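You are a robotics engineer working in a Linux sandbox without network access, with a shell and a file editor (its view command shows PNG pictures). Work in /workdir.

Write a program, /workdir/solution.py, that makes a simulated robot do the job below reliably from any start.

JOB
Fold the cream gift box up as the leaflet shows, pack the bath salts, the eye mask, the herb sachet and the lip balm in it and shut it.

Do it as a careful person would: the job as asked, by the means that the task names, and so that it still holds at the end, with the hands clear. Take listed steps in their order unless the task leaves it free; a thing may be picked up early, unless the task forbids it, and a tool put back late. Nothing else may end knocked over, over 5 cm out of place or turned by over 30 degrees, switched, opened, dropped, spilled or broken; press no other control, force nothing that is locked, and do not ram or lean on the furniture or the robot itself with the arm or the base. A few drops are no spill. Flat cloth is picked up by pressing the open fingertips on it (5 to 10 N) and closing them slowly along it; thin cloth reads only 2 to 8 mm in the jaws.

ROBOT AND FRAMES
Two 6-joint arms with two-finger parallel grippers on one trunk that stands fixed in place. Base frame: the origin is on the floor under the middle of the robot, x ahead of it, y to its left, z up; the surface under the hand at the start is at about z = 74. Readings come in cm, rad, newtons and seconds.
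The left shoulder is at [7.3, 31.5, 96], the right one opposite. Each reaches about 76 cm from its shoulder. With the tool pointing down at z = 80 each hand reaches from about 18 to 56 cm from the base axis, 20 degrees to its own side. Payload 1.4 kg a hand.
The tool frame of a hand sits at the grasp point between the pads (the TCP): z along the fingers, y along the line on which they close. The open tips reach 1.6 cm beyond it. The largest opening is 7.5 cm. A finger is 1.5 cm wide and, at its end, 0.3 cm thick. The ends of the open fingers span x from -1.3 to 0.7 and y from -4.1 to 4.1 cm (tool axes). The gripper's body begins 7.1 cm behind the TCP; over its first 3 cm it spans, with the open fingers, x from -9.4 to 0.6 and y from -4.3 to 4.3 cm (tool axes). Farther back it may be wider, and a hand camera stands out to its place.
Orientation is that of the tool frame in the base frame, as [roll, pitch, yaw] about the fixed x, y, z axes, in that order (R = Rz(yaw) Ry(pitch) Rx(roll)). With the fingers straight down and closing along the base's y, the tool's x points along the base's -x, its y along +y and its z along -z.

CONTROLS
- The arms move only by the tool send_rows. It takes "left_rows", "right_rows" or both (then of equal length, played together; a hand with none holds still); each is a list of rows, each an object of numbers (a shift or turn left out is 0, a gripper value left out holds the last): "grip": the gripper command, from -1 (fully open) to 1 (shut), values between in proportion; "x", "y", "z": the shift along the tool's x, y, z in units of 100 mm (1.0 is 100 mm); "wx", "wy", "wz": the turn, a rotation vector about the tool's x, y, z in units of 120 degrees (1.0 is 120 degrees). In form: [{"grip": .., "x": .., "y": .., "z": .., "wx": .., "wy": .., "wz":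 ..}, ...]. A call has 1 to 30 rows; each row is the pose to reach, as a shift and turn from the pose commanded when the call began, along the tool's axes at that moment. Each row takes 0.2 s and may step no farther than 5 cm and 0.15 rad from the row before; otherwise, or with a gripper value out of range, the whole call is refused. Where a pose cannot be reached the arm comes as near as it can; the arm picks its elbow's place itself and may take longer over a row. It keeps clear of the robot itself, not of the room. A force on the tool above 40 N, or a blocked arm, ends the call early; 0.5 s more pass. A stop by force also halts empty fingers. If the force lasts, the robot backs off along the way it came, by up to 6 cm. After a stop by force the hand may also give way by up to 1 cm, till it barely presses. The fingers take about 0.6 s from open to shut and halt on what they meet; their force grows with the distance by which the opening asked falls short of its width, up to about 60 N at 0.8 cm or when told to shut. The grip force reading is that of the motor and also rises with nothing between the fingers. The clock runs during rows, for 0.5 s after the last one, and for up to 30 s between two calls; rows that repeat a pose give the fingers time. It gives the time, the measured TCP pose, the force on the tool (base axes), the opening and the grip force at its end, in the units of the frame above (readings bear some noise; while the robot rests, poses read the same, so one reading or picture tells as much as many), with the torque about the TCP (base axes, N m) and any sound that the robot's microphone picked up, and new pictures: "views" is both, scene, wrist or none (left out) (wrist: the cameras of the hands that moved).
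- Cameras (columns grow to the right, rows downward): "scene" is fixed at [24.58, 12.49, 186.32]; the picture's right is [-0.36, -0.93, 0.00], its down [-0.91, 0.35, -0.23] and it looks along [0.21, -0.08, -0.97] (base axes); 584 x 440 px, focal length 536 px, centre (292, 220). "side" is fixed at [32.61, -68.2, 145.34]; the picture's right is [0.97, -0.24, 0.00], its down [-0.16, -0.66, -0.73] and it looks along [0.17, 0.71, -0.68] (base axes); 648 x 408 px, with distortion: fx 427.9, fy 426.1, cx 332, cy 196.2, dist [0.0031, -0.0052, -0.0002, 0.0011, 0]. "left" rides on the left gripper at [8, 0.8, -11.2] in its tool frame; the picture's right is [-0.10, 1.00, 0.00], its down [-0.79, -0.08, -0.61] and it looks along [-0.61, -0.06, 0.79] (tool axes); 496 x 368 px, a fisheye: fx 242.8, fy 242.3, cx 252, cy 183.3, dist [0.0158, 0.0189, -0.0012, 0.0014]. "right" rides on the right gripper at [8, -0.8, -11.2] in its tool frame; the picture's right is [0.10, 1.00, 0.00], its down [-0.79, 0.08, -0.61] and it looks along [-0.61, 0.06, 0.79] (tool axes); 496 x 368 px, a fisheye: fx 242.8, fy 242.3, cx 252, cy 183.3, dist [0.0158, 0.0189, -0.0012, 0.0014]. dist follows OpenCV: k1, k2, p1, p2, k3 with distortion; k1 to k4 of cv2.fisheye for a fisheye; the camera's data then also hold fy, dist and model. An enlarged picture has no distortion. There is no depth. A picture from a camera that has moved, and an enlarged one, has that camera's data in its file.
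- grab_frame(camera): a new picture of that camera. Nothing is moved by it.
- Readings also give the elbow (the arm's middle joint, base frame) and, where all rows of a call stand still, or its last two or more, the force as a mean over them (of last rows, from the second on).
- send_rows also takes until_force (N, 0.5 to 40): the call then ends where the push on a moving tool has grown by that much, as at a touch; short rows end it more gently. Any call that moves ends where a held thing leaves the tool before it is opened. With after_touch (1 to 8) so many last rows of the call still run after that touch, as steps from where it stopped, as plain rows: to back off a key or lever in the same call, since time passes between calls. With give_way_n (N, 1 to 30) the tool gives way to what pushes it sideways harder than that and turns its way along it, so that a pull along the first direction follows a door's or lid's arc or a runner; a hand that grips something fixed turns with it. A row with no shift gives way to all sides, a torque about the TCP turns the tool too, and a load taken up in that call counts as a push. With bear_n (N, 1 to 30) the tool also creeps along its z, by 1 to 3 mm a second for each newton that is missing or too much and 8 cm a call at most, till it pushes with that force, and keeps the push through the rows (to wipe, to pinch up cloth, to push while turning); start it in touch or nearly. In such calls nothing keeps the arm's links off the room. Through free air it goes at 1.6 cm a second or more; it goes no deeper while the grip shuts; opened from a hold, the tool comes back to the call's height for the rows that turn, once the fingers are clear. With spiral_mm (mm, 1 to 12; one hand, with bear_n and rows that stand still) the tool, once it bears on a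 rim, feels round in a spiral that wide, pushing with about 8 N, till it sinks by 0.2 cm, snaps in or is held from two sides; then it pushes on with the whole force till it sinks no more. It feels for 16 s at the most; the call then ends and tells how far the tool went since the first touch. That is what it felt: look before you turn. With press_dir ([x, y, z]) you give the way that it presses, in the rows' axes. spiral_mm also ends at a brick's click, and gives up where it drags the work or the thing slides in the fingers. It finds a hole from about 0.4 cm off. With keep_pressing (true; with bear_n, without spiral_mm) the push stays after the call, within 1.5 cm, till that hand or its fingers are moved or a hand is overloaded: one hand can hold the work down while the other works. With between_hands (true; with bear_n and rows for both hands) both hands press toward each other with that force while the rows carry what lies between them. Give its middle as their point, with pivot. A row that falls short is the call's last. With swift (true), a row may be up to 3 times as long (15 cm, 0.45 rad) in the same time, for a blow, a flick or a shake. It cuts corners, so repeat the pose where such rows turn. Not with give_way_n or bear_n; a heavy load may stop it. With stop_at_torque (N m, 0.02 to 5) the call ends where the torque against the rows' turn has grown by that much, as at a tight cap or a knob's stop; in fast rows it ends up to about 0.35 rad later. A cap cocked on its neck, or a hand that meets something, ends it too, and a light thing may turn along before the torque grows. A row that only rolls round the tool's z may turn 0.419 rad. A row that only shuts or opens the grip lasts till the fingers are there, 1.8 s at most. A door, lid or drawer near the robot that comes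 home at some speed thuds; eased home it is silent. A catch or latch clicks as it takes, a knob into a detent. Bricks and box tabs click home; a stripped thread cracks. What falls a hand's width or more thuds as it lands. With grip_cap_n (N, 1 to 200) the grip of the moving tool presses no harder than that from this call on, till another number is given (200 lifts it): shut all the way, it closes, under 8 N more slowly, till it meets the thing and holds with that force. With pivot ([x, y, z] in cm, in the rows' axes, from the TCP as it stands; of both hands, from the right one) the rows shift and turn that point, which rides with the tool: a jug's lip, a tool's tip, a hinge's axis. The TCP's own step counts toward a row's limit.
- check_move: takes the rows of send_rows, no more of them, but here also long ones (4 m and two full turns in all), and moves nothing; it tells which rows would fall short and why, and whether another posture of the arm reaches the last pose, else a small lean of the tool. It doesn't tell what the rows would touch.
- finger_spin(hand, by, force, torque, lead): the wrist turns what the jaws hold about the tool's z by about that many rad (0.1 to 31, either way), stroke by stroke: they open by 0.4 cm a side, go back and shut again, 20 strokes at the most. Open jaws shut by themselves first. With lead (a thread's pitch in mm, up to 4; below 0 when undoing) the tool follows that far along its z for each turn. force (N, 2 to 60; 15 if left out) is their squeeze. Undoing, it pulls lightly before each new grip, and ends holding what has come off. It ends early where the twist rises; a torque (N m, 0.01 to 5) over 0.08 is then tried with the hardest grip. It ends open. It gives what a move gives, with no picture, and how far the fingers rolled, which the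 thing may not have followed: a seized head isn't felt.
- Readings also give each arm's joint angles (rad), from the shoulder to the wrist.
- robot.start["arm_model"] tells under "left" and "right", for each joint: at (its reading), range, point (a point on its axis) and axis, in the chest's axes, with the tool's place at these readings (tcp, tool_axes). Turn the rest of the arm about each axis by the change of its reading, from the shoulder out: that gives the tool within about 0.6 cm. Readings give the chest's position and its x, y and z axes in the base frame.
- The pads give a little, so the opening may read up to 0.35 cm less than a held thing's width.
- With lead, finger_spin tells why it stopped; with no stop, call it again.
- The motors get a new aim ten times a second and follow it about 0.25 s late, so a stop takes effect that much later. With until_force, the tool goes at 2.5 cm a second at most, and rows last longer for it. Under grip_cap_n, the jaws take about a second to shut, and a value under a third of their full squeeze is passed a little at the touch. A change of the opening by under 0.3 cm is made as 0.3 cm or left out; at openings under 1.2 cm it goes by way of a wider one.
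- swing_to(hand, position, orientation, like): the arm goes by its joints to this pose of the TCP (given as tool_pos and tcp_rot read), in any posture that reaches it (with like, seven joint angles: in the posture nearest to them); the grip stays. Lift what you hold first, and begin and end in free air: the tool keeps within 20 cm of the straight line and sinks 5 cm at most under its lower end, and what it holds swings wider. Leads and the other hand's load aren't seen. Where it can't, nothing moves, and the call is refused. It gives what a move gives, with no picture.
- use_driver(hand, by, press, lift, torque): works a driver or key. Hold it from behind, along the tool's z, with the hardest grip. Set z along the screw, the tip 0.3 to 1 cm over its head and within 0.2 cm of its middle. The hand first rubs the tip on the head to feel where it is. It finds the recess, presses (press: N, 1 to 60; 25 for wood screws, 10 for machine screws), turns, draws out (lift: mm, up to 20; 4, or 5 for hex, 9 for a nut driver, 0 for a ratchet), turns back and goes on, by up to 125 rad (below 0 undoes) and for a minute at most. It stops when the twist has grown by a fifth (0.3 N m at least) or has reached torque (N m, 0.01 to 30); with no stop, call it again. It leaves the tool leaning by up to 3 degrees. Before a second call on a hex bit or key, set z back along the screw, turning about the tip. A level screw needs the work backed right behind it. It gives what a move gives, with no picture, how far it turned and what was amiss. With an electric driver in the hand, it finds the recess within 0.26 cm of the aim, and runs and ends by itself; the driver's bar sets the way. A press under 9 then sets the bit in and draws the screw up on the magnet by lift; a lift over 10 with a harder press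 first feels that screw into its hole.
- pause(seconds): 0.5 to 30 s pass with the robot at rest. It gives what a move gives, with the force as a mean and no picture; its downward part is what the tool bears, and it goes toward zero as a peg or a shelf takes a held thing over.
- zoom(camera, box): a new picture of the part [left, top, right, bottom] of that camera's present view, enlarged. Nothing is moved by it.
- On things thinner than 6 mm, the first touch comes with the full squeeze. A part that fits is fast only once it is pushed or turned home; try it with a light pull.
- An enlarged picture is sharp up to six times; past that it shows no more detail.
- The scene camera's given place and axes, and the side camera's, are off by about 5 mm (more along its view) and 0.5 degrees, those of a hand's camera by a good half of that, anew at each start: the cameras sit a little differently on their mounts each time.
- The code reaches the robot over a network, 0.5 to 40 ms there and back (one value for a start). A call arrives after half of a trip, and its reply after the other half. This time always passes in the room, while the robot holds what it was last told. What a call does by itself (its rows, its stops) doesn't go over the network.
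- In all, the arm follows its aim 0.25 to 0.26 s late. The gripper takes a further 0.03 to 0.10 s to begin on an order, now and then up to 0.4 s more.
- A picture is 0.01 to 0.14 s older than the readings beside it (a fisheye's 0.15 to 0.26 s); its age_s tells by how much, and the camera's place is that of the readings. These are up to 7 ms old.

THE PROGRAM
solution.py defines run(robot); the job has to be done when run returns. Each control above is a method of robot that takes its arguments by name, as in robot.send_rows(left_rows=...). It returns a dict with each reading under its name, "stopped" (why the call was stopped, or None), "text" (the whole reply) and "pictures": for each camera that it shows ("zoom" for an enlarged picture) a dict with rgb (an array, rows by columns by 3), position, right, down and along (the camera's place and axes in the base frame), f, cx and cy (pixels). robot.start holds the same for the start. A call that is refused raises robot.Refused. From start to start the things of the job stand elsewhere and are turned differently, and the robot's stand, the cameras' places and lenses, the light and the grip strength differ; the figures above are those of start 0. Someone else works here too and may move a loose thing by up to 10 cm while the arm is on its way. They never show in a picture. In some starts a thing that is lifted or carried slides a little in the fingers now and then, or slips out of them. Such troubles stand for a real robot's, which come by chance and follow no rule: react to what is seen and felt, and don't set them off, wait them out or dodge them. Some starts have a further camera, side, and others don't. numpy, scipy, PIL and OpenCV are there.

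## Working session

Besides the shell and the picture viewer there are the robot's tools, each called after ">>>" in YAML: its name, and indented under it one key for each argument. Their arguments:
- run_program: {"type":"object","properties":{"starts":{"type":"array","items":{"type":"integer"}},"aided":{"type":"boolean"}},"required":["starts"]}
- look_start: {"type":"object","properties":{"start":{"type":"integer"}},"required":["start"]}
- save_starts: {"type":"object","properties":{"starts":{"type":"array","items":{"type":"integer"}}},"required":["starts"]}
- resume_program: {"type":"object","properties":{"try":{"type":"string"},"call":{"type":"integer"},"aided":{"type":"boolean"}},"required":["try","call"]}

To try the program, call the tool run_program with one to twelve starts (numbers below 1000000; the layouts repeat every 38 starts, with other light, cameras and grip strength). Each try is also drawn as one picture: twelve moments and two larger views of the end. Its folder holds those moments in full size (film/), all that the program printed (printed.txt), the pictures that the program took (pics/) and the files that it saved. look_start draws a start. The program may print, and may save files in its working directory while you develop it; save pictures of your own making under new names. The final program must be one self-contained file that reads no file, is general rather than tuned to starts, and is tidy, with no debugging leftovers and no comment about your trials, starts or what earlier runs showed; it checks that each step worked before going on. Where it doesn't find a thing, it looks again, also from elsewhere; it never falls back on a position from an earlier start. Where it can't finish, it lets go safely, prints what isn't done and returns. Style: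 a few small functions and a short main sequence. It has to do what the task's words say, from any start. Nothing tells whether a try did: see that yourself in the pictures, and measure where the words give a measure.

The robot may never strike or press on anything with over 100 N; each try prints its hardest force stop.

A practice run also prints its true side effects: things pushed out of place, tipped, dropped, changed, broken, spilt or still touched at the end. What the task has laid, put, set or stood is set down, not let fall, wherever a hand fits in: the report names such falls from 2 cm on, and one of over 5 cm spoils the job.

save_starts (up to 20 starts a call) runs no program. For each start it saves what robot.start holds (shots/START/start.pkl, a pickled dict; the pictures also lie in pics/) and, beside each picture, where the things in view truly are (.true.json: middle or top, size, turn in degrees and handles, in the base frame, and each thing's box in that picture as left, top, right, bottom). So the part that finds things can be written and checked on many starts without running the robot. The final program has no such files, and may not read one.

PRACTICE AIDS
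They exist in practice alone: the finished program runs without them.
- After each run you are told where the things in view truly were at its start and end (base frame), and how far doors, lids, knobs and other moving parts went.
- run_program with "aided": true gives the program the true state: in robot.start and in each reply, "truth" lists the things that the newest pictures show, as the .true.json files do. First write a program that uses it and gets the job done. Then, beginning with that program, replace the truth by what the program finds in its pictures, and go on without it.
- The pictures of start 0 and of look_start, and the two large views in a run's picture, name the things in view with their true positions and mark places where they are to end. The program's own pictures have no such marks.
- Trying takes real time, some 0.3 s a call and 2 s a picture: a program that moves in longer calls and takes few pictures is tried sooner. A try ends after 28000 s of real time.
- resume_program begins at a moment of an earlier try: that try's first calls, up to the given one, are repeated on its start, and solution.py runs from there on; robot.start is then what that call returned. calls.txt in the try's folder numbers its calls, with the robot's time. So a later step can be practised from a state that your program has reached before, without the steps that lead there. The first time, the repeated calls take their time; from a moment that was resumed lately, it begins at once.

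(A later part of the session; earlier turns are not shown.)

>>> run_program:
  starts: [107,100,61,86,84,76,42,51,52,71]
  aided: true

```text
start 107: the program ran to its end; ended at 1430 s after 817 calls; force stops 0; side effects: none; picture: runs/099_start107/film.png
truly, at the start (base frame, cm): cream gift box middle [52.5, -17.9, 74.1], turned 39.0 degrees; bath salts middle [50.3, 17.3, 76.2], turned -81.0 degrees; cream gift box inside top [52.4, -17.7, 74.3], turned 39.0 degrees; eye mask middle [57.9, 17.7, 76.1], turned -86.0 degrees; herb sachet middle [73.0, 19.3, 76.1], turned -87.0 degrees; lip balm middle [65.4, 18.9, 76.2], turned -80.0 degrees; cream gift box left lid wing middle [31.8, -8.1, 74.1], turned to 0.0 degrees (shut 90.0, open 0.0); cream gift box left back ear middle [37.4, -16.7, 74.1], turned to 0.0 degrees (shut 90.0, open 0.0); cream gift box lid flap middle [34.0, 5.3, 74.1], turned to 0.0 degrees (shut 90.0, open 0.0); cream gift box lid middle [39.9, -2.1, 74.1], turned to 0.0 degrees (shut 90.0, open 0.0); cream gift box back wall middle [46.0, -9.8, 74.1], turned to -0.0 degrees (shut 90.0, open 0.0); cream gift box right lid wing middle [47.5, 4.5, 74.1], turned to 0.0 degrees (shut 90.0, open 0.0); cream gift box left side middle [43.8, -24.8, 74.1], turned to -0.0 degrees (shut 90.0, open 0.0); cream gift box right back ear middle [54.7, -2.9, 74.1], turned to 0.0 degrees (shut 90.0, open 0.0); gift board middle [61.6, 18.5, 74.6], turned -84.0 degrees; cream gift box left front ear middle [50.4, -33.0, 74.1], turned to -0.0 degrees (shut 90.0, open 0.0)
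truly, at the end (base frame, cm): cream gift box middle [38.4, -8.6, 74.1], turned 179.0 degrees; bath salts middle [34.6, -12.1, 75.3], turned -2.0 degrees; cream gift box inside top [38.4, -8.8, 74.3], turned 179.0 degrees; eye mask middle [42.1, -11.9, 75.2], turned 0.0 degrees; herb sachet middle [42.3, -5.4, 75.2], turned -1.0 degrees; lip balm middle [34.9, -5.5, 75.3], turned -1.0 degrees; cream gift box right back ear middle [32.4, -16.1, 76.6], turned to 89.4 degrees (shut 90.0, open 0.0); cream gift box back wall middle [38.3, -16.6, 76.6], turned to 87.6 degrees (shut 90.0, open 0.0); cream gift box left back ear middle [44.2, -16.3, 76.6], turned to 89.5 degrees (shut 90.0, open 0.0); cream gift box right lid wing middle [30.2, -9.0, 76.8], turned to 89.6 degrees (shut 90.0, open 0.0); cream gift box right side middle [29.7, -8.5, 76.6], turned to 89.7 degrees (shut 90.0, open 0.0); cream gift box lid middle [38.4, -9.3, 78.7], turned to 95.0 degrees (shut 90.0, open 0.0); cream gift box left lid wing middle [46.6, -9.2, 76.8], turned to 88.4 degrees (shut 90.0, open 0.0); cream gift box left side middle [47.1, -8.7, 76.6], turned to 89.7 degrees (shut 90.0, open 0.0)
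truly, parts that move: cream gift box left lid wing turns from 90 (shut) to 0 (open) degrees: 0 at the start, -2.6 to 153.1 on the way, 88.4 at the end; cream gift box left back ear turns from 90 (shut) to 0 (open) degrees: 0 at the start, -4.9 to 146.4 on the way, 89.5 at the end; cream gift box lid flap turns from 90 (shut) to 0 (open) degrees: 0 at the start, -15 to 107.7 on the way, 84.8 at the end; cream gift box lid turns from 90 (shut) to 0 (open) degrees: 0 at the start, -0.4 to 95 on the way, 95 at the end; cream gift box back wall turns from 90 (shut) to 0 (open) degrees: -0 at the start, -5.4 to 90.5 on the way, 87.6 at the end; cream gift box right lid wing turns from 90 (shut) to 0 (open) degrees: 0 at the start, -0.4 to 155.6 on the way, 89.6 at the end; cream gift box left side turns from 90 (shut) to 0 (open) degrees: -0 at the start, -0 to 136.9 on the way, 89.7 at the end; cream gift box right back ear turns from 90 (shut) to 0 (open) degrees: 0 at the start, -13.5 to 138.7 on the way, 89.4 at the end
== survey 0 t=0
== ready 29 t=49
== sides 213 t=348
== ears 299 t=546
== up 366 t=678
== front 425 t=773
== back 479 t=888
== lid 575 t=1099
== check 575 t=1099
== pack 723 t=1290
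== shut 817 t=1430

start 100: the program ran to its end; ended at 1577 s after 903 calls; force stops 0; side effects: none; picture: runs/099_start100/film.png
truly, at the start (base frame, cm): cream gift box middle [53.6, -25.0, 74.1], turned 148.0 degrees; bath salts middle [50.0, 8.5, 76.2], turned -87.0 degrees; cream gift box inside top [53.5, -25.2, 74.3], turned 148.0 degrees; eye mask middle [57.6, 8.2, 76.1], turned -92.0 degrees; herb sachet middle [72.8, 8.2, 76.1], turned -93.0 degrees; lip balm middle [65.2, 8.6, 76.2], turned -86.0 degrees; cream gift box right side middle [44.2, -19.1, 74.1], turned to 0.0 degrees (shut 90.0, open 0.0); cream gift box right back ear middle [38.7, -27.9, 74.1], turned to 0.0 degrees (shut 90.0, open 0.0); cream gift box right front ear middle [49.8, -10.2, 74.1], turned to -0.0 degrees (shut 90.0, open 0.0); cream gift box right lid wing middle [34.2, -37.1, 74.1], turned to 0.0 degrees (shut 90.0, open 0.0); cream gift box back wall middle [48.1, -33.8, 74.1], turned to -0.0 degrees (shut 90.0, open 0.0); cream gift box front wall middle [59.1, -16.2, 74.1], turned to -0.0 degrees (shut 90.0, open 0.0); cream gift box lid middle [42.9, -42.2, 74.1], turned to -0.0 degrees (shut 90.0, open 0.0); cream gift box wall top middle [60.6, -13.9, 74.1], turned to -0.0 degrees (shut 90.0, open 0.0); cream gift box inner wall middle [62.1, -11.5, 74.1], turned to -0.0 degrees (shut 90.0, open 0.0); cream gift box lid flap middle [37.9, -50.1, 74.1], turned to 0.0 degrees (shut 90.0, open 0.0)
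truly, at the end (base frame, cm): cream gift box middle [46.1, -12.7, 74.1], turned 150.0 degrees; bath salts middle [41.0, -14.4, 75.3], turned -32.0 degrees; cream gift box inside top [46.0, -12.9, 74.3], turned 150.0 degrees; eye mask middle [44.3, -8.7, 75.2], turned -31.0 degrees; herb sachet middle [51.4, -12.2, 75.2], turned -31.0 degrees; lip balm middle [47.5, -17.8, 75.3], turned -31.0 degrees; cream gift box back wall middle [42.1, -19.6, 76.6], turned to 87.6 degrees (shut 90.0, open 0.0); cream gift box right back ear middle [37.2, -16.3, 76.6], turned to 89.4 degrees (shut 90.0, open 0.0); cream gift box left back ear middle [47.4, -22.3, 76.6], turned to 89.4 degrees (shut 90.0, open 0.0); cream gift box lid middle [45.7, -13.3, 78.7], turned to 95.0 degrees (shut 90.0, open 0.0); cream gift box right lid wing middle [38.7, -9.0, 76.8], turned to 87.9 degrees (shut 90.0, open 0.0); cream gift box right side middle [38.6, -8.4, 76.6], turned to 89.7 degrees (shut 90.0, open 0.0); cream gift box left lid wing middle [53.0, -17.3, 76.8], turned to 88.7 degrees (shut 90.0, open 0.0); cream gift box left side middle [53.6, -17.1, 76.6], turned to 89.7 degrees (shut 90.0, open 0.0)
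truly, parts that move: cream gift box right side turns from 90 (shut) to 0 (open) degrees: 0 at the start, -0.2 to 139.8 on the way, 89.7 at the end; cream gift box right back ear turns from 90 (shut) to 0 (open) degrees: 0 at the start, -10.9 to 147.9 on the way, 89.4 at the end; cream gift box right front ear turns from 90 (shut) to 0 (open) degrees: -0 at the start, -10.9 to 144.6 on the way, 89.6 at the end; cream gift box right lid wing turns from 90 (shut) to 0 (open) degrees: 0 at the start, 0 to 148 on the way, 87.9 at the end; cream gift box back wall turns from 90 (shut) to 0 (open) degrees: -0 at the start, -1.7 to 90.5 on the way, 87.6 at the end; cream gift box front wall turns from 90 (shut) to 0 (open) degrees: -0 at the start, -4.5 to 90.6 on the way, 89.4 at the end; cream gift box lid turns from 90 (shut) to 0 (open) degrees: -0 at the start, -0.6 to 95 on the way, 95 at the end; cream gift box wall top turns from 90 (shut) to 0 (open) degrees: -0 at the start, -0.2 to 88.2 on the way, 84.6 at the end
== survey 0 t=0
== ready 29 t=48
== sides 156 t=238
== ears 272 t=495
== up 370 t=684
== front 457 t=828
== back 522 t=967
Taking it up again: the box has been moved
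== lid 617 t=1173
== check 617 t=1173
== pack 777 t=1379
== shut 903 t=1577

start 61: the program ran to its end; ended at 1546 s after 799 calls; force stops 0; side effects: none; picture: runs/099_start61/film.png
truly, at the start (base frame, cm): cream gift box middle [53.4, -23.9, 74.1], turned 165.0 degrees; bath salts middle [68.0, 2.0, 76.2], turned 13.0 degrees; cream gift box inside top [53.3, -24.1, 74.3], turned 165.0 degrees; eye mask middle [67.1, 9.5, 76.1], turned 8.0 degrees; herb sachet middle [64.4, 24.5, 76.1], turned 7.0 degrees; lip balm middle [65.3, 16.9, 76.2], turned 14.0 degrees; cream gift box right side middle [42.6, -21.1, 74.1], turned to 0.0 degrees (shut 90.0, open 0.0); cream gift box right back ear middle [40.0, -31.0, 74.1], turned to 0.0 degrees (shut 90.0, open 0.0); cream gift box right front ear middle [45.3, -10.9, 74.1], turned to -0.0 degrees (shut 90.0, open 0.0); cream gift box right lid wing middle [38.4, -41.2, 74.1], turned to 0.0 degrees (shut 90.0, open 0.0); gift board middle [66.0, 13.2, 74.6], turned 10.0 degrees; cream gift box front wall middle [56.0, -13.9, 74.1], turned to -0.0 degrees (shut 90.0, open 0.0); cream gift box back wall middle [50.7, -33.9, 74.1], turned to -0.0 degrees (shut 90.0, open 0.0); cream gift box wall top middle [56.7, -11.2, 74.1], turned to -0.0 degrees (shut 90.0, open 0.0); cream gift box inner wall middle [57.4, -8.5, 74.1], turned to 0.0 degrees (shut 90.0, open 0.0); cream gift box lid middle [48.2, -43.5, 74.1], turned to 0.0 degrees (shut 90.0, open 0.0)
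truly, at the end (base frame, cm): cream gift box middle [44.6, -26.1, 74.1], turned 150.0 degrees; bath salts middle [38.8, -26.8, 75.3], turned -27.0 degrees; cream gift box inside top [44.5, -26.3, 74.3], turned 150.0 degrees; eye mask middle [49.4, -25.5, 75.2], turned -29.0 degrees; herb sachet middle [42.6, -21.5, 75.2], turned -31.0 degrees; lip balm middle [46.3, -31.0, 75.3], turned -30.0 degrees; cream gift box lid flap middle [32.2, -47.8, 85.2], turned to 60.5 degrees (shut 90.0, open 0.0); cream gift box right lid wing middle [28.5, -37.8, 80.9], turned to 88.7 degrees (shut 90.0, open 0.0); cream gift box lid middle [35.2, -42.5, 79.2], turned to 22.5 degrees (shut 90.0, open 0.0); cream gift box left lid wing middle [42.8, -46.0, 80.9], turned to 88.6 degrees (shut 90.0, open 0.0); cream gift box right back ear middle [35.6, -29.8, 76.7], turned to 88.7 degrees (shut 90.0, open 0.0); cream gift box back wall middle [39.5, -35.1, 74.6], turned to 10.9 degrees (shut 90.0, open 0.0); cream gift box left back ear middle [45.9, -35.9, 76.7], turned to 83.5 degrees (shut 90.0, open 0.0); cream gift box right side middle [37.0, -21.8, 76.6], turned to 88.6 degrees (shut 90.0, open 0.0); cream gift box left side middle [52.2, -30.5, 76.6], turned to 88.7 degrees (shut 90.0, open 0.0); cream gift box wall top middle [48.4, -19.5, 79.1], turned to 80.2 degrees (shut 90.0, open 0.0)
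truly, parts that move: cream gift box right side turns from 90 (shut) to 0 (open) degrees: 0 at the start, -2 to 136.7 on the way, 88.6 at the end; cream gift box right back ear turns from 90 (shut) to 0 (open) degrees: 0 at the start, -4.6 to 154.4 on the way, 88.7 at the end; cream gift box right front ear turns from 90 (shut) to 0 (open) degrees: -0 at the start, -4.6 to 144.1 on the way, 89.9 at the end; cream gift box right lid wing turns from 90 (shut) to 0 (open) degrees: 0 at the start, 0 to 153 on the way, 88.7 at the end; cream gift box front wall turns from 90 (shut) to 0 (open) degrees: -0 at the start, -3.2 to 90.5 on the way, 89.5 at the end; cream gift box back wall turns from 90 (shut) to 0 (open) degrees: -0 at the start, -1.6 to 79.7 on the way, 10.9 at the end; cream gift box wall top turns from 90 (shut) to 0 (open) degrees: -0 at the start, -0.3 to 80.6 on the way, 80.2 at the end; cream gift box inner wall turns from 90 (shut) to 0 (open) degrees: 0 at the start, 0 to 126.7 on the way, 98.8 at the end
== survey 0 t=0
== ready 29 t=48
== sides 188 t=310
== ears 301 t=559
== up 371 t=695
== front 426 t=793
== back 495 t=929
Taking it up again: a move was stopped: row 25 (row 25: joint 6 at its end (1 is at the shoulder); short by 1.0 cm and 0.017 rad)
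== lid 585 t=1130
== check 585 t=1130
== pack 749 t=1335
Taking it up again: the right arm finds no clear way
Taking it up again: the hands find no room for it
Taking it up again: the right arm finds no clear way
TROUBLE the right arm finds no clear way
== trouble 799 t=1546

start 86: the program ran to its end; ended at 1334 s after 656 calls; force stops 0; side effects: none; picture: runs/099_start86/film.png
truly, at the start (base frame, cm): cream gift box middle [42.8, -19.5, 74.1], turned -176.0 degrees; bath salts middle [58.3, 3.0, 76.2], turned 45.0 degrees; cream gift box inside top [42.9, -19.6, 74.3], turned -176.0 degrees; eye mask middle [53.5, 8.9, 76.1], turned 40.0 degrees; herb sachet middle [43.2, 20.1, 76.1], turned 39.0 degrees; lip balm middle [48.1, 14.2, 76.2], turned 46.0 degrees; cream gift box right front ear middle [31.0, -9.8, 74.1], turned to -0.0 degrees (shut 90.0, open 0.0); cream gift box right side middle [31.8, -20.3, 74.1], turned to 0.0 degrees (shut 90.0, open 0.0); cream gift box front wall middle [42.1, -9.1, 74.1], turned to -0.0 degrees (shut 90.0, open 0.0); cream gift box wall top middle [41.9, -6.3, 74.1], turned to -0.0 degrees (shut 90.0, open 0.0); cream gift box inner wall middle [41.7, -3.6, 74.1], turned to 0.0 degrees (shut 90.0, open 0.0); cream gift box right back ear middle [32.5, -30.6, 74.1], turned to 0.0 degrees (shut 90.0, open 0.0); cream gift box back wall middle [43.6, -29.8, 74.1], turned to -0.0 degrees (shut 90.0, open 0.0); cream gift box left front ear middle [53.1, -8.2, 74.1], turned to -0.0 degrees (shut 90.0, open 0.0); cream gift box left side middle [53.9, -18.6, 74.1], turned to 0.0 degrees (shut 90.0, open 0.0); cream gift box right lid wing middle [34.3, -40.7, 74.1], turned to 0.0 degrees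 (shut 90.0, open 0.0)
truly, at the end (base frame, cm): cream gift box middle [37.9, -10.2, 74.1], turned 179.0 degrees; bath salts middle [41.3, -14.3, 75.3], turned 0.0 degrees; cream gift box inside top [37.8, -10.4, 74.3], turned 179.0 degrees; eye mask middle [41.3, -7.5, 75.2], turned -1.0 degrees; herb sachet middle [33.9, -7.3, 75.2], turned -2.0 degrees; lip balm middle [34.4, -14.0, 75.3], turned -1.0 degrees; cream gift box lid flap middle [37.6, -34.2, 86.3], turned to 61.0 degrees (shut 90.0, open 0.0); cream gift box right lid wing middle [29.4, -27.7, 81.4], turned to 87.7 degrees (shut 90.0, open 0.0); cream gift box lid middle [37.6, -28.7, 79.7], turned to 26.0 degrees (shut 90.0, open 0.0); cream gift box left lid wing middle [45.9, -27.9, 81.4], turned to 88.8 degrees (shut 90.0, open 0.0); cream gift box right back ear middle [31.8, -17.8, 76.7], turned to 86.9 degrees (shut 90.0, open 0.0); cream gift box back wall middle [37.7, -20.5, 74.7], turned to 12.0 degrees (shut 90.0, open 0.0); cream gift box left back ear middle [43.8, -18.3, 76.7], turned to 81.0 degrees (shut 90.0, open 0.0); cream gift box right side middle [29.1, -10.1, 76.6], turned to 88.5 degrees (shut 90.0, open 0.0); cream gift box left side middle [46.6, -10.3, 76.6], turned to 88.5 degrees (shut 90.0, open 0.0)
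truly, parts that move: cream gift box right front ear turns from 90 (shut) to 0 (open) degrees: -0 at the start, -11.1 to 152.2 on the way, 89.9 at the end; cream gift box right side turns from 90 (shut) to 0 (open) degrees: 0 at the start, 0 to 139.9 on the way, 88.5 at the end; cream gift box front wall turns from 90 (shut) to 0 (open) degrees: -0 at the start, -0.5 to 90.6 on the way, 89.6 at the end; cream gift box wall top turns from 90 (shut) to 0 (open) degrees: -0 at the start, -0.3 to 81.3 on the way, 77.6 at the end; cream gift box inner wall turns from 90 (shut) to 0 (open) degrees: 0 at the start, 0 to 123.6 on the way, 101.3 at the end; cream gift box right back ear turns from 90 (shut) to 0 (open) degrees: 0 at the start, -11.1 to 149.8 on the way, 86.9 at the end; cream gift box back wall turns from 90 (shut) to 0 (open) degrees: -0 at the start, -1.6 to 79.7 on the way, 12 at the end; cream gift box left front ear turns from 90 (shut) to 0 (open) degrees: -0 at the start, -5 to 148.7 on the way, 89.9 at the end
== survey 0 t=0
== ready 31 t=55
== sides 141 t=219
== ears 255 t=476
== up 309 t=574
== front 367 t=672
== back 436 t=815
== lid 508 t=981
== check 508 t=981
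== pack 621 t=1154
Taking it up again: the hands find no room for it
Taking it up again: the hands find no room for it
Taking it up again: the hands find no room for it
TROUBLE the hands find no room for it
== trouble 656 t=1334

start 84: the program ran to its end; ended at 1610 s after 769 calls; force stops 0; side effects: none; picture: runs/099_start84/film.png
truly, at the start (base frame, cm): cream gift box middle [29.3, -6.4, 74.1], turned 177.0 degrees; bath salts middle [62.1, 38.1, 76.2], turned 126.0 degrees; cream gift box inside top [29.3, -6.6, 74.3], turned 177.0 degrees; eye mask middle [55.5, 34.3, 76.1], turned 121.0 degrees; herb sachet middle [42.7, 26.2, 76.1], turned 120.0 degrees; lip balm middle [49.3, 29.9, 76.2], turned 127.0 degrees; cream gift box front wall middle [29.8, 3.9, 74.1], turned to -0.0 degrees (shut 90.0, open 0.0); cream gift box wall top middle [30.0, 6.7, 74.1], turned to -0.0 degrees (shut 90.0, open 0.0); cream gift box right side middle [18.2, -5.9, 74.1], turned to -0.0 degrees (shut 90.0, open 0.0); cream gift box right front ear middle [18.7, 4.6, 74.1], turned to -0.0 degrees (shut 90.0, open 0.0); cream gift box inner wall middle [30.1, 9.4, 74.1], turned to 0.0 degrees (shut 90.0, open 0.0); cream gift box left side middle [40.4, -7.0, 74.1], turned to -0.0 degrees (shut 90.0, open 0.0); cream gift box left front ear middle [40.9, 3.5, 74.1], turned to -0.0 degrees (shut 90.0, open 0.0); cream gift box back wall middle [28.8, -16.8, 74.1], turned to -0.0 degrees (shut 90.0, open 0.0); cream gift box right back ear middle [17.7, -16.2, 74.1], turned to 0.0 degrees (shut 90.0, open 0.0); cream gift box left back ear middle [39.8, -17.3, 74.1], turned to 0.0 degrees (shut 90.0, open 0.0)
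truly, at the end (base frame, cm): cream gift box middle [37.6, -9.9, 74.1], turned -180.0 degrees; bath salts middle [41.0, -6.8, 75.3], turned 179.0 degrees; cream gift box inside top [37.6, -10.0, 74.3], turned -180.0 degrees; eye mask middle [34.0, -6.6, 75.2], turned -177.0 degrees; herb sachet middle [33.8, -13.6, 75.2], turned 179.0 degrees; lip balm middle [41.3, -13.6, 75.3], turned 179.0 degrees; cream gift box lid flap middle [37.7, -34.8, 85.2], turned to 57.5 degrees (shut 90.0, open 0.0); cream gift box right lid wing middle [29.4, -28.0, 80.8], turned to 88.2 degrees (shut 90.0, open 0.0); cream gift box lid middle [37.7, -28.8, 79.1], turned to 24.3 degrees (shut 90.0, open 0.0); cream gift box left lid wing middle [45.9, -28.0, 80.8], turned to 88.5 degrees (shut 90.0, open 0.0); cream gift box right back ear middle [31.7, -17.6, 76.7], turned to 87.3 degrees (shut 90.0, open 0.0); cream gift box back wall middle [37.7, -20.2, 74.6], turned to 9.5 degrees (shut 90.0, open 0.0); cream gift box left back ear middle [43.6, -17.6, 76.7], turned to 86.9 degrees (shut 90.0, open 0.0); cream gift box right side middle [28.9, -9.9, 76.6], turned to 88.6 degrees (shut 90.0, open 0.0); gift board middle [52.6, 32.0, 74.6], turned 123.0 degrees; cream gift box left side middle [46.4, -9.9, 76.6], turned to 88.7 degrees (shut 90.0, open 0.0)
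truly, parts that move: cream gift box front wall turns from 90 (shut) to 0 (open) degrees: -0 at the start, -3.4 to 90.6 on the way, 89.5 at the end; cream gift box wall top turns from 90 (shut) to 0 (open) degrees: -0 at the start, -0.3 to 81.1 on the way, 80.7 at the end; cream gift box right side turns from 90 (shut) to 0 (open) degrees: -0 at the start, -0 to 139.4 on the way, 88.6 at the end; cream gift box right front ear turns from 90 (shut) to 0 (open) degrees: -0 at the start, -10.2 to 150.8 on the way, 89.9 at the end; cream gift box inner wall turns from 90 (shut) to 0 (open) degrees: 0 at the start, 0 to 137.2 on the way, 98.4 at the end; cream gift box left side turns from 90 (shut) to 0 (open) degrees: -0 at the start, -0 to 138.8 on the way, 88.7 at the end; cream gift box left front ear turns from 90 (shut) to 0 (open) degrees: -0 at the start, -8.9 to 141.3 on the way, 89.6 at the end; cream gift box back wall turns from 90 (shut) to 0 (open) degrees: -0 at the start, -1.7 to 78.5 on the way, 9.5 at the end
== survey 0 t=0
== ready 29 t=55
== sides 193 t=384
== ears 315 t=635
== up 381 t=787
== front 458 t=924
== back 525 t=1068
== lid 600 t=1242
== check 600 t=1242
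== pack 730 t=1421
Taking it up again: the hands find no room for it
Taking it up again: the hands find no room for it
Taking it up again: the hands find no room for it
TROUBLE the hands find no room for it
== trouble 769 t=1610

start 76: the program ran to its end; ended at 1423 s after 826 calls; force stops 0; side effects: none; picture: runs/099_start76/film.png
truly, at the start (base frame, cm): cream gift box middle [47.1, -4.6, 74.1], turned -178.0 degrees; bath salts middle [42.9, 35.1, 76.2], turned -132.0 degrees; cream gift box inside top [47.1, -4.8, 74.3], turned -178.0 degrees; eye mask middle [48.0, 29.4, 76.1], turned -137.0 degrees; herb sachet middle [58.7, 18.6, 76.1], turned -138.0 degrees; lip balm middle [53.6, 24.3, 76.2], turned -131.0 degrees; cream gift box right side middle [36.0, -4.9, 74.1], turned to 0.0 degrees (shut 90.0, open 0.0); cream gift box right back ear middle [36.3, -15.2, 74.1], turned to 0.0 degrees (shut 90.0, open 0.0); cream gift box right front ear middle [35.7, 5.6, 74.1], turned to -0.0 degrees (shut 90.0, open 0.0); cream gift box back wall middle [47.4, -15.0, 74.1], turned to -0.0 degrees (shut 90.0, open 0.0); cream gift box right lid wing middle [37.6, -25.4, 74.1], turned to 0.0 degrees (shut 90.0, open 0.0); cream gift box front wall middle [46.8, 5.7, 74.1], turned to -0.0 degrees (shut 90.0, open 0.0); cream gift box wall top middle [46.7, 8.5, 74.1], turned to -0.0 degrees (shut 90.0, open 0.0); cream gift box inner wall middle [46.7, 11.3, 74.1], turned to 0.0 degrees (shut 90.0, open 0.0); cream gift box lid middle [47.6, -24.8, 74.1], turned to 0.0 degrees (shut 90.0, open 0.0); cream gift box left side middle [58.2, -4.3, 74.1], turned to 0.0 degrees (shut 90.0, open 0.0)
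truly, at the end (base frame, cm): cream gift box middle [39.1, -9.0, 74.1], turned 179.0 degrees; bath salts middle [35.1, -5.9, 75.3], turned 178.0 degrees; cream gift box inside top [39.1, -9.2, 74.3], turned 179.0 degrees; eye mask middle [35.1, -12.6, 75.2], turned 178.0 degrees; herb sachet middle [42.5, -6.0, 75.2], turned 180.0 degrees; lip balm middle [43.4, -12.7, 75.3], turned 178.0 degrees; cream gift box right back ear middle [33.0, -16.4, 76.6], turned to 89.4 degrees (shut 90.0, open 0.0); cream gift box back wall middle [38.9, -17.0, 76.6], turned to 87.6 degrees (shut 90.0, open 0.0); cream gift box left back ear middle [44.8, -16.7, 76.6], turned to 89.4 degrees (shut 90.0, open 0.0); cream gift box right lid wing middle [30.8, -9.3, 76.8], turned to 87.9 degrees (shut 90.0, open 0.0); cream gift box lid middle [39.0, -9.7, 78.7], turned to 95.0 degrees (shut 90.0, open 0.0); cream gift box right side middle [30.4, -8.8, 76.6], turned to 89.7 degrees (shut 90.0, open 0.0); gift board middle [50.9, 27.0, 74.6], turned -135.0 degrees; cream gift box left lid wing middle [47.3, -9.7, 76.8], turned to 88.7 degrees (shut 90.0, open 0.0); cream gift box left side middle [47.7, -9.2, 76.6], turned to 89.7 degrees (shut 90.0, open 0.0)
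truly, parts that move: cream gift box right side turns from 90 (shut) to 0 (open) degrees: 0 at the start, 0 to 139.2 on the way, 89.7 at the end; cream gift box right back ear turns from 90 (shut) to 0 (open) degrees: 0 at the start, -9.6 to 149.5 on the way, 89.4 at the end; cream gift box right front ear turns from 90 (shut) to 0 (open) degrees: -0 at the start, -9.6 to 148.7 on the way, 89.6 at the end; cream gift box back wall turns from 90 (shut) to 0 (open) degrees: -0 at the start, -4.2 to 90.5 on the way, 87.6 at the end; cream gift box right lid wing turns from 90 (shut) to 0 (open) degrees: 0 at the start, -1.9 to 150.3 on the way, 87.9 at the end; cream gift box front wall turns from 90 (shut) to 0 (open) degrees: -0 at the start, -3.9 to 90.5 on the way, 89.5 at the end; cream gift box wall top turns from 90 (shut) to 0 (open) degrees: -0 at the start, -0.3 to 81.6 on the way, 80.9 at the end; cream gift box inner wall turns from 90 (shut) to 0 (open) degrees: 0 at the start, 0 to 130.6 on the way, 98.2 at the end
== survey 0 t=0
== ready 29 t=49
== sides 165 t=249
== ears 298 t=533
== up 368 t=658
== front 472 t=825
== back 539 t=952
== lid 613 t=1124
== check 613 t=1124
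== pack 730 t=1283
== shut 826 t=1423

start 42: the program ran to its end; ended at 1326 s after 677 calls; force stops 0; side effects: none; picture: runs/099_start42/film.png
truly, at the start (base frame, cm): cream gift box middle [52.8, -7.5, 74.1], turned 157.0 degrees; bath salts middle [52.0, 25.0, 76.2], turned -54.0 degrees; cream gift box inside top [52.7, -7.6, 74.3], turned 157.0 degrees; eye mask middle [58.6, 28.8, 76.1], turned -59.0 degrees; herb sachet middle [71.4, 37.0, 76.1], turned -60.0 degrees; lip balm middle [64.8, 33.2, 76.2], turned -53.0 degrees; cream gift box right back ear middle [38.5, -12.6, 74.1], turned to 0.0 degrees (shut 90.0, open 0.0); cream gift box right side middle [42.6, -3.1, 74.1], turned to 0.0 degrees (shut 90.0, open 0.0); cream gift box right lid wing middle [35.4, -22.3, 74.1], turned to 0.0 degrees (shut 90.0, open 0.0); cream gift box right front ear middle [46.8, 6.6, 74.1], turned to -0.0 degrees (shut 90.0, open 0.0); cream gift box back wall middle [48.7, -17.0, 74.1], turned to -0.0 degrees (shut 90.0, open 0.0); cream gift box lid middle [44.8, -26.1, 74.1], turned to 0.0 degrees (shut 90.0, open 0.0); cream gift box front wall middle [56.9, 2.1, 74.1], turned to -0.0 degrees (shut 90.0, open 0.0); cream gift box lid flap middle [41.1, -34.7, 74.1], turned to 0.0 degrees (shut 90.0, open 0.0); cream gift box wall top middle [58.0, 4.6, 74.1], turned to -0.0 degrees (shut 90.0, open 0.0); gift board middle [61.6, 31.2, 74.6], turned -57.0 degrees
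truly, at the end (base frame, cm): cream gift box middle [41.7, -9.6, 74.1], turned 140.0 degrees; bath salts middle [40.4, -4.7, 75.3], turned -40.0 degrees; cream gift box inside top [41.6, -9.7, 74.3], turned 140.0 degrees; eye mask middle [42.1, -14.2, 75.2], turned -41.0 degrees; herb sachet middle [36.5, -10.0, 75.2], turned -40.0 degrees; lip balm middle [46.3, -9.6, 75.3], turned -41.0 degrees; cream gift box lid flap middle [25.1, -29.4, 83.9], turned to 62.1 degrees (shut 90.0, open 0.0); cream gift box left lid wing middle [36.0, -29.2, 80.3], turned to 87.9 degrees (shut 90.0, open 0.0); cream gift box lid middle [29.3, -24.4, 78.5], turned to 16.3 degrees (shut 90.0, open 0.0); cream gift box right lid wing middle [23.4, -18.7, 80.3], turned to 90.1 degrees (shut 90.0, open 0.0); cream gift box left back ear middle [41.1, -19.6, 76.7], turned to 79.8 degrees (shut 90.0, open 0.0); cream gift box back wall middle [35.1, -17.5, 74.6], turned to 11.2 degrees (shut 90.0, open 0.0); cream gift box right back ear middle [32.2, -11.6, 76.7], turned to 87.7 degrees (shut 90.0, open 0.0); cream gift box left side middle [48.4, -15.2, 76.6], turned to 88.4 degrees (shut 90.0, open 0.0); gift board middle [61.6, 31.2, 74.6], turned -57.0 degrees
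truly, parts that move: cream gift box right back ear turns from 90 (shut) to 0 (open) degrees: 0 at the start, -5.4 to 151.4 on the way, 87.7 at the end; cream gift box right side turns from 90 (shut) to 0 (open) degrees: 0 at the start, 0 to 137.1 on the way, 88.4 at the end; cream gift box right lid wing turns from 90 (shut) to 0 (open) degrees: 0 at the start, 0 to 155.5 on the way, 90.1 at the end; cream gift box right front ear turns from 90 (shut) to 0 (open) degrees: -0 at the start, -5.4 to 154.7 on the way, 89.9 at the end; cream gift box back wall turns from 90 (shut) to 0 (open) degrees: -0 at the start, -4 to 76.8 on the way, 11.2 at the end; cream gift box lid turns from 90 (shut) to 0 (open) degrees: 0 at the start, -0.7 to 53.5 on the way, 16.3 at the end; cream gift box front wall turns from 90 (shut) to 0 (open) degrees: -0 at the start, -0.3 to 90.6 on the way, 89.6 at the end; cream gift box lid flap turns from 90 (shut) to 0 (open) degrees: 0 at the start, -14 to 109.3 on the way, 62.1 at the end
== survey 0 t=0
== ready 29 t=50
== sides 137 t=219
== ears 243 t=451
== up 300 t=550
== front 357 t=642
== back 426 t=778
== lid 506 t=962
== check 506 t=962
== pack 658 t=1172
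Taking it up again: the hands find no room for it
Taking it up again: the hands find no room for it
Taking it up again: the hands find no room for it
TROUBLE the hands find no room for it
== trouble 677 t=1326

start 51: the program ran to its end; ended at 1734 s after 1049 calls; force stops 0; side effects: none; picture: runs/099_start51/film.png
truly, at the start (base frame, cm): cream gift box middle [43.2, -8.8, 74.1], turned -178.0 degrees; bath salts middle [74.2, 24.4, 76.2], turned 116.0 degrees; cream gift box inside top [43.2, -9.0, 74.3], turned -178.0 degrees; eye mask middle [67.0, 21.8, 76.1], turned 111.0 degrees; herb sachet middle [53.1, 15.8, 76.1], turned 110.0 degrees; lip balm middle [60.2, 18.4, 76.2], turned 117.0 degrees; cream gift box right side middle [32.1, -9.2, 74.1], turned to 0.0 degrees (shut 90.0, open 0.0); cream gift box right front ear middle [31.7, 1.3, 74.1], turned to -0.0 degrees (shut 90.0, open 0.0); cream gift box right back ear middle [32.5, -19.5, 74.1], turned to 0.0 degrees (shut 90.0, open 0.0); cream gift box inner wall middle [42.6, 7.1, 74.1], turned to 0.0 degrees (shut 90.0, open 0.0); cream gift box front wall middle [42.8, 1.6, 74.1], turned to -0.0 degrees (shut 90.0, open 0.0); cream gift box wall top middle [42.7, 4.3, 74.1], turned to -0.0 degrees (shut 90.0, open 0.0); cream gift box back wall middle [43.5, -19.2, 74.1], turned to -0.0 degrees (shut 90.0, open 0.0); cream gift box right lid wing middle [33.8, -29.7, 74.1], turned to 0.0 degrees (shut 90.0, open 0.0); cream gift box left side middle [54.3, -8.4, 74.1], turned to 0.0 degrees (shut 90.0, open 0.0); cream gift box left front ear middle [53.9, 2.1, 74.1], turned to -0.0 degrees (shut 90.0, open 0.0)
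truly, at the end (base frame, cm): cream gift box middle [45.6, -2.7, 74.1], turned 156.0 degrees; bath salts middle [50.3, -1.3, 75.3], turned 156.0 degrees; cream gift box inside top [45.5, -2.9, 74.3], turned 156.0 degrees; eye mask middle [43.3, 1.8, 75.2], turned 155.0 degrees; herb sachet middle [40.6, -4.5, 75.2], turned 156.0 degrees; lip balm middle [48.2, -7.7, 75.3], turned 156.0 degrees; cream gift box lid middle [42.0, -10.9, 85.2], turned to 53.6 degrees (shut 90.0, open 0.0); cream gift box lid flap middle [43.4, -7.7, 93.7], turned to 30.8 degrees (shut 90.0, open 0.0); cream gift box right lid wing middle [35.2, -5.8, 85.0], turned to 87.6 degrees (shut 90.0, open 0.0); cream gift box left lid wing middle [50.3, -12.5, 84.9], turned to 88.7 degrees (shut 90.0, open 0.0); cream gift box back wall middle [41.8, -11.3, 76.1], turned to 52.0 degrees (shut 90.0, open 0.0); cream gift box right back ear middle [37.1, -7.4, 76.6], turned to 86.5 degrees (shut 90.0, open 0.0); cream gift box left back ear middle [48.0, -12.2, 76.6], turned to 87.3 degrees (shut 90.0, open 0.0)
truly, parts that move: cream gift box right side turns from 90 (shut) to 0 (open) degrees: 0 at the start, 0 to 136.8 on the way, 89.1 at the end; cream gift box right front ear turns from 90 (shut) to 0 (open) degrees: -0 at the start, -4.7 to 145.2 on the way, 89.6 at the end; cream gift box right back ear turns from 90 (shut) to 0 (open) degrees: 0 at the start, -4.7 to 145.7 on the way, 86.5 at the end; cream gift box inner wall turns from 90 (shut) to 0 (open) degrees: 0 at the start, 0 to 122.3 on the way, 98.1 at the end; cream gift box front wall turns from 90 (shut) to 0 (open) degrees: -0 at the start, -6.9 to 90.6 on the way, 89.5 at the end; cream gift box wall top turns from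 90 (shut) to 0 (open) degrees: -0 at the start, -0.2 to 81.5 on the way, 80.9 at the end; cream gift box back wall turns from 90 (shut) to 0 (open) degrees: -0 at the start, -1.6 to 90.6 on the way, 52 at the end; cream gift box right lid wing turns from 90 (shut) to 0 (open) degrees: 0 at the start, 0 to 151.6 on the way, 87.6 at the end
== survey 0 t=0
== ready 29 t=50
== sides 173 t=254
== ears 290 t=521
== up 361 t=654
== front 423 t=754
== back 492 t=883
== lid 579 t=1073
== check 579 t=1073
== pack 745 t=1289
Taking it up again: the tuck flap catches on the front wall
Taking it up again: the lid doesn't stay shut
Taking it up again: the tuck flap catches on the front wall
TROUBLE the lid doesn't stay shut
== trouble 1049 t=1734

start 52: the program ran to its end; ended at 1663 s after 823 calls; force stops 1, the hardest at 40 N; side effects: none; picture: runs/099_start52/film.png
truly, at the start (base frame, cm): cream gift box middle [35.9, -18.1, 74.1], turned -176.0 degrees; bath salts middle [63.8, 8.5, 76.2], turned 78.0 degrees; cream gift box inside top [35.9, -18.3, 74.3], turned -176.0 degrees; eye mask middle [56.6, 10.9, 76.1], turned 73.0 degrees; herb sachet middle [41.9, 14.9, 76.1], turned 72.0 degrees; lip balm middle [49.1, 12.5, 76.2], turned 79.0 degrees; cream gift box right side middle [24.8, -18.9, 74.1], turned to 0.0 degrees (shut 90.0, open 0.0); cream gift box right front ear middle [24.0, -8.4, 74.1], turned to -0.0 degrees (shut 90.0, open 0.0); cream gift box front wall middle [35.1, -7.7, 74.1], turned to -0.0 degrees (shut 90.0, open 0.0); cream gift box wall top middle [34.9, -5.0, 74.1], turned to -0.0 degrees (shut 90.0, open 0.0); cream gift box right back ear middle [25.6, -29.2, 74.1], turned to 0.0 degrees (shut 90.0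, open 0.0); cream gift box back wall middle [36.6, -28.5, 74.1], turned to -0.0 degrees (shut 90.0, open 0.0); cream gift box inner wall middle [34.7, -2.2, 74.1], turned to 0.0 degrees (shut 90.0, open 0.0); cream gift box left side middle [47.0, -17.3, 74.1], turned to 0.0 degrees (shut 90.0, open 0.0); cream gift box left front ear middle [46.2, -6.8, 74.1], turned to -0.0 degrees (shut 90.0, open 0.0); gift board middle [52.8, 11.5, 74.6], turned 75.0 degrees
truly, at the end (base frame, cm): cream gift box middle [37.8, -10.1, 74.1], turned -180.0 degrees; bath salts middle [41.5, -7.1, 75.3], turned 180.0 degrees; cream gift box inside top [37.8, -10.3, 74.3], turned -180.0 degrees; eye mask middle [33.3, -13.9, 75.2], turned -1.0 degrees; herb sachet middle [34.3, -7.4, 75.2], turned 180.0 degrees; lip balm middle [41.8, -14.0, 75.3], turned 178.0 degrees; cream gift box lid flap middle [37.9, -34.6, 85.7], turned to 59.8 degrees (shut 90.0, open 0.0); cream gift box right lid wing middle [29.6, -28.0, 81.1], turned to 88.0 degrees (shut 90.0, open 0.0); cream gift box lid middle [37.9, -28.9, 79.4], turned to 26.2 degrees (shut 90.0, open 0.0); cream gift box left lid wing middle [46.1, -28.0, 81.1], turned to 88.7 degrees (shut 90.0, open 0.0); cream gift box right back ear middle [31.9, -18.2, 76.7], turned to 81.0 degrees (shut 90.0, open 0.0); cream gift box back wall middle [37.9, -20.5, 74.6], turned to 9.8 degrees (shut 90.0, open 0.0); cream gift box left back ear middle [43.8, -18.1, 76.7], turned to 81.4 degrees (shut 90.0, open 0.0); cream gift box right side middle [29.1, -10.2, 76.6], turned to 88.5 degrees (shut 90.0, open 0.0); cream gift box left side middle [46.5, -10.1, 76.6], turned to 88.6 degrees (shut 90.0, open 0.0); cream gift box right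 front ear middle [32.0, -2.6, 76.7], turned to 89.9 degrees (shut 90.0, open 0.0)
truly, parts that move: cream gift box right side turns from 90 (shut) to 0 (open) degrees: 0 at the start, 0 to 137.3 on the way, 88.5 at the end; cream gift box right front ear turns from 90 (shut) to 0 (open) degrees: -0 at the start, -5.7 to 149.1 on the way, 89.9 at the end; cream gift box front wall turns from 90 (shut) to 0 (open) degrees: -0 at the start, -5.7 to 90.5 on the way, 89.5 at the end; cream gift box wall top turns from 90 (shut) to 0 (open) degrees: -0 at the start, -0.2 to 82.8 on the way, 78.8 at the end; cream gift box right back ear turns from 90 (shut) to 0 (open) degrees: 0 at the start, -5.7 to 149.4 on the way, 81 at the end; cream gift box back wall turns from 90 (shut) to 0 (open) degrees: -0 at the start, -1.7 to 77.8 on the way, 9.8 at the end; cream gift box inner wall turns from 90 (shut) to 0 (open) degrees: 0 at the start, 0 to 122.1 on the way, 100.2 at the end; cream gift box left side turns from 90 (shut) to 0 (open) degrees: 0 at the start, 0 to 139 on the way, 88.6 at the end
== survey 0 t=0
== ready 29 t=52
== sides 238 t=468
== ears 336 t=687
== up 392 t=783
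== front 502 t=965
== back 572 t=1112
== lid 646 t=1271
== check 646 t=1271
== pack 787 t=1470
Taking it up again: the hands find no room for it
Taking it up again: the hands find no room for it
Taking it up again: the hands find no room for it
TROUBLE the hands find no room for it
== trouble 823 t=1663

start 71: the program ran to its end; ended at 1682 s after 976 calls; force stops 0; side effects: none; picture: runs/099_start71/film.png
truly, at the start (base frame, cm): cream gift box middle [45.6, -23.3, 74.1], turned -176.0 degrees; bath salts middle [63.3, 19.8, 76.2], turned 69.0 degrees; cream gift box inside top [45.6, -23.5, 74.3], turned -176.0 degrees; eye mask middle [56.4, 23.2, 76.1], turned 64.0 degrees; herb sachet middle [42.5, 29.2, 76.1], turned 63.0 degrees; lip balm middle [49.3, 25.8, 76.2], turned 70.0 degrees; cream gift box right front ear middle [33.7, -13.6, 74.1], turned to -0.0 degrees (shut 90.0, open 0.0); cream gift box inner wall middle [44.4, -7.4, 74.1], turned to 0.0 degrees (shut 90.0, open 0.0); cream gift box wall top middle [44.6, -10.2, 74.1], turned to -0.0 degrees (shut 90.0, open 0.0); cream gift box front wall middle [44.8, -12.9, 74.1], turned to -0.0 degrees (shut 90.0, open 0.0); cream gift box right side middle [34.5, -24.1, 74.1], turned to 0.0 degrees (shut 90.0, open 0.0); cream gift box left front ear middle [55.9, -12.0, 74.1], turned to -0.0 degrees (shut 90.0, open 0.0); cream gift box right back ear middle [35.2, -34.4, 74.1], turned to 0.0 degrees (shut 90.0, open 0.0); cream gift box left side middle [56.6, -22.5, 74.1], turned to 0.0 degrees (shut 90.0, open 0.0); cream gift box back wall middle [46.3, -33.6, 74.1], turned to -0.0 degrees (shut 90.0, open 0.0); cream gift box left back ear middle [57.4,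 -32.8, 74.1], turned to 0.0 degrees (shut 90.0, open 0.0)
truly, at the end (base frame, cm): cream gift box middle [37.0, -8.1, 74.1], turned 178.0 degrees; bath salts middle [40.9, -5.5, 75.3], turned -3.0 degrees; cream gift box inside top [37.0, -8.3, 74.3], turned 178.0 degrees; eye mask middle [32.9, -11.5, 75.2], turned -3.0 degrees; herb sachet middle [33.1, -4.8, 75.2], turned -3.0 degrees; lip balm middle [41.4, -12.0, 75.3], turned -4.0 degrees; cream gift box lid flap middle [36.5, -20.7, 93.6], turned to 38.9 degrees (shut 90.0, open 0.0); cream gift box right lid wing middle [28.3, -18.7, 85.2], turned to 87.6 degrees (shut 90.0, open 0.0); cream gift box lid middle [36.5, -20.8, 84.6], turned to 43.3 degrees (shut 90.0, open 0.0); cream gift box left lid wing middle [44.8, -19.3, 85.2], turned to 88.1 degrees (shut 90.0, open 0.0); cream gift box right back ear middle [30.8, -15.7, 76.6], turned to 86.7 degrees (shut 90.0, open 0.0); cream gift box back wall middle [36.6, -18.0, 75.7], turned to 39.3 degrees (shut 90.0, open 0.0); cream gift box left back ear middle [42.6, -16.2, 76.6], turned to 84.9 degrees (shut 90.0, open 0.0); gift board middle [52.8, 24.3, 74.6], turned 66.0 degrees; cream gift box right side middle [28.3, -7.8, 76.6], turned to 89.0 degrees (shut 90.0, open 0.0); cream gift box left side middle [45.7, -8.4, 76.6], turned to 89.0 degrees (shut 90.0, open 0.0)
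truly, parts that move: cream gift box right front ear turns from 90 (shut) to 0 (open) degrees: -0 at the start, -7.9 to 150.5 on the way, 89.6 at the end; cream gift box inner wall turns from 90 (shut) to 0 (open) degrees: 0 at the start, 0 to 127.3 on the way, 99.9 at the end; cream gift box wall top turns from 90 (shut) to 0 (open) degrees: -0 at the start, -0.2 to 80.3 on the way, 79.1 at the end; cream gift box front wall turns from 90 (shut) to 0 (open) degrees: -0 at the start, -2.3 to 91.5 on the way, 89.5 at the end; cream gift box right side turns from 90 (shut) to 0 (open) degrees: 0 at the start, 0 to 138.3 on the way, 89 at the end; cream gift box left front ear turns from 90 (shut) to 0 (open) degrees: -0 at the start, -5.8 to 132.6 on the way, 89.6 at the end; cream gift box right back ear turns from 90 (shut) to 0 (open) degrees: 0 at the start, -7.8 to 149.2 on the way, 86.7 at the end; cream gift box left side turns from 90 (shut) to 0 (open) degrees: 0 at the start, 0 to 137.3 on the way, 89 at the end
== survey 0 t=0
== ready 29 t=49
== sides 160 t=247
== ears 269 t=501
== up 338 t=640
== front 400 t=738
== back 472 t=881
== lid 551 t=1063
== check 551 t=1063
== pack 666 t=1236
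Taking it up again: the tuck flap catches on the front wall
Taking it up again: the tuck flap catches on the front wall
Taking it up again: the tuck flap catches on the front wall
TROUBLE the lid doesn't stay shut
== trouble 976 t=1682
```

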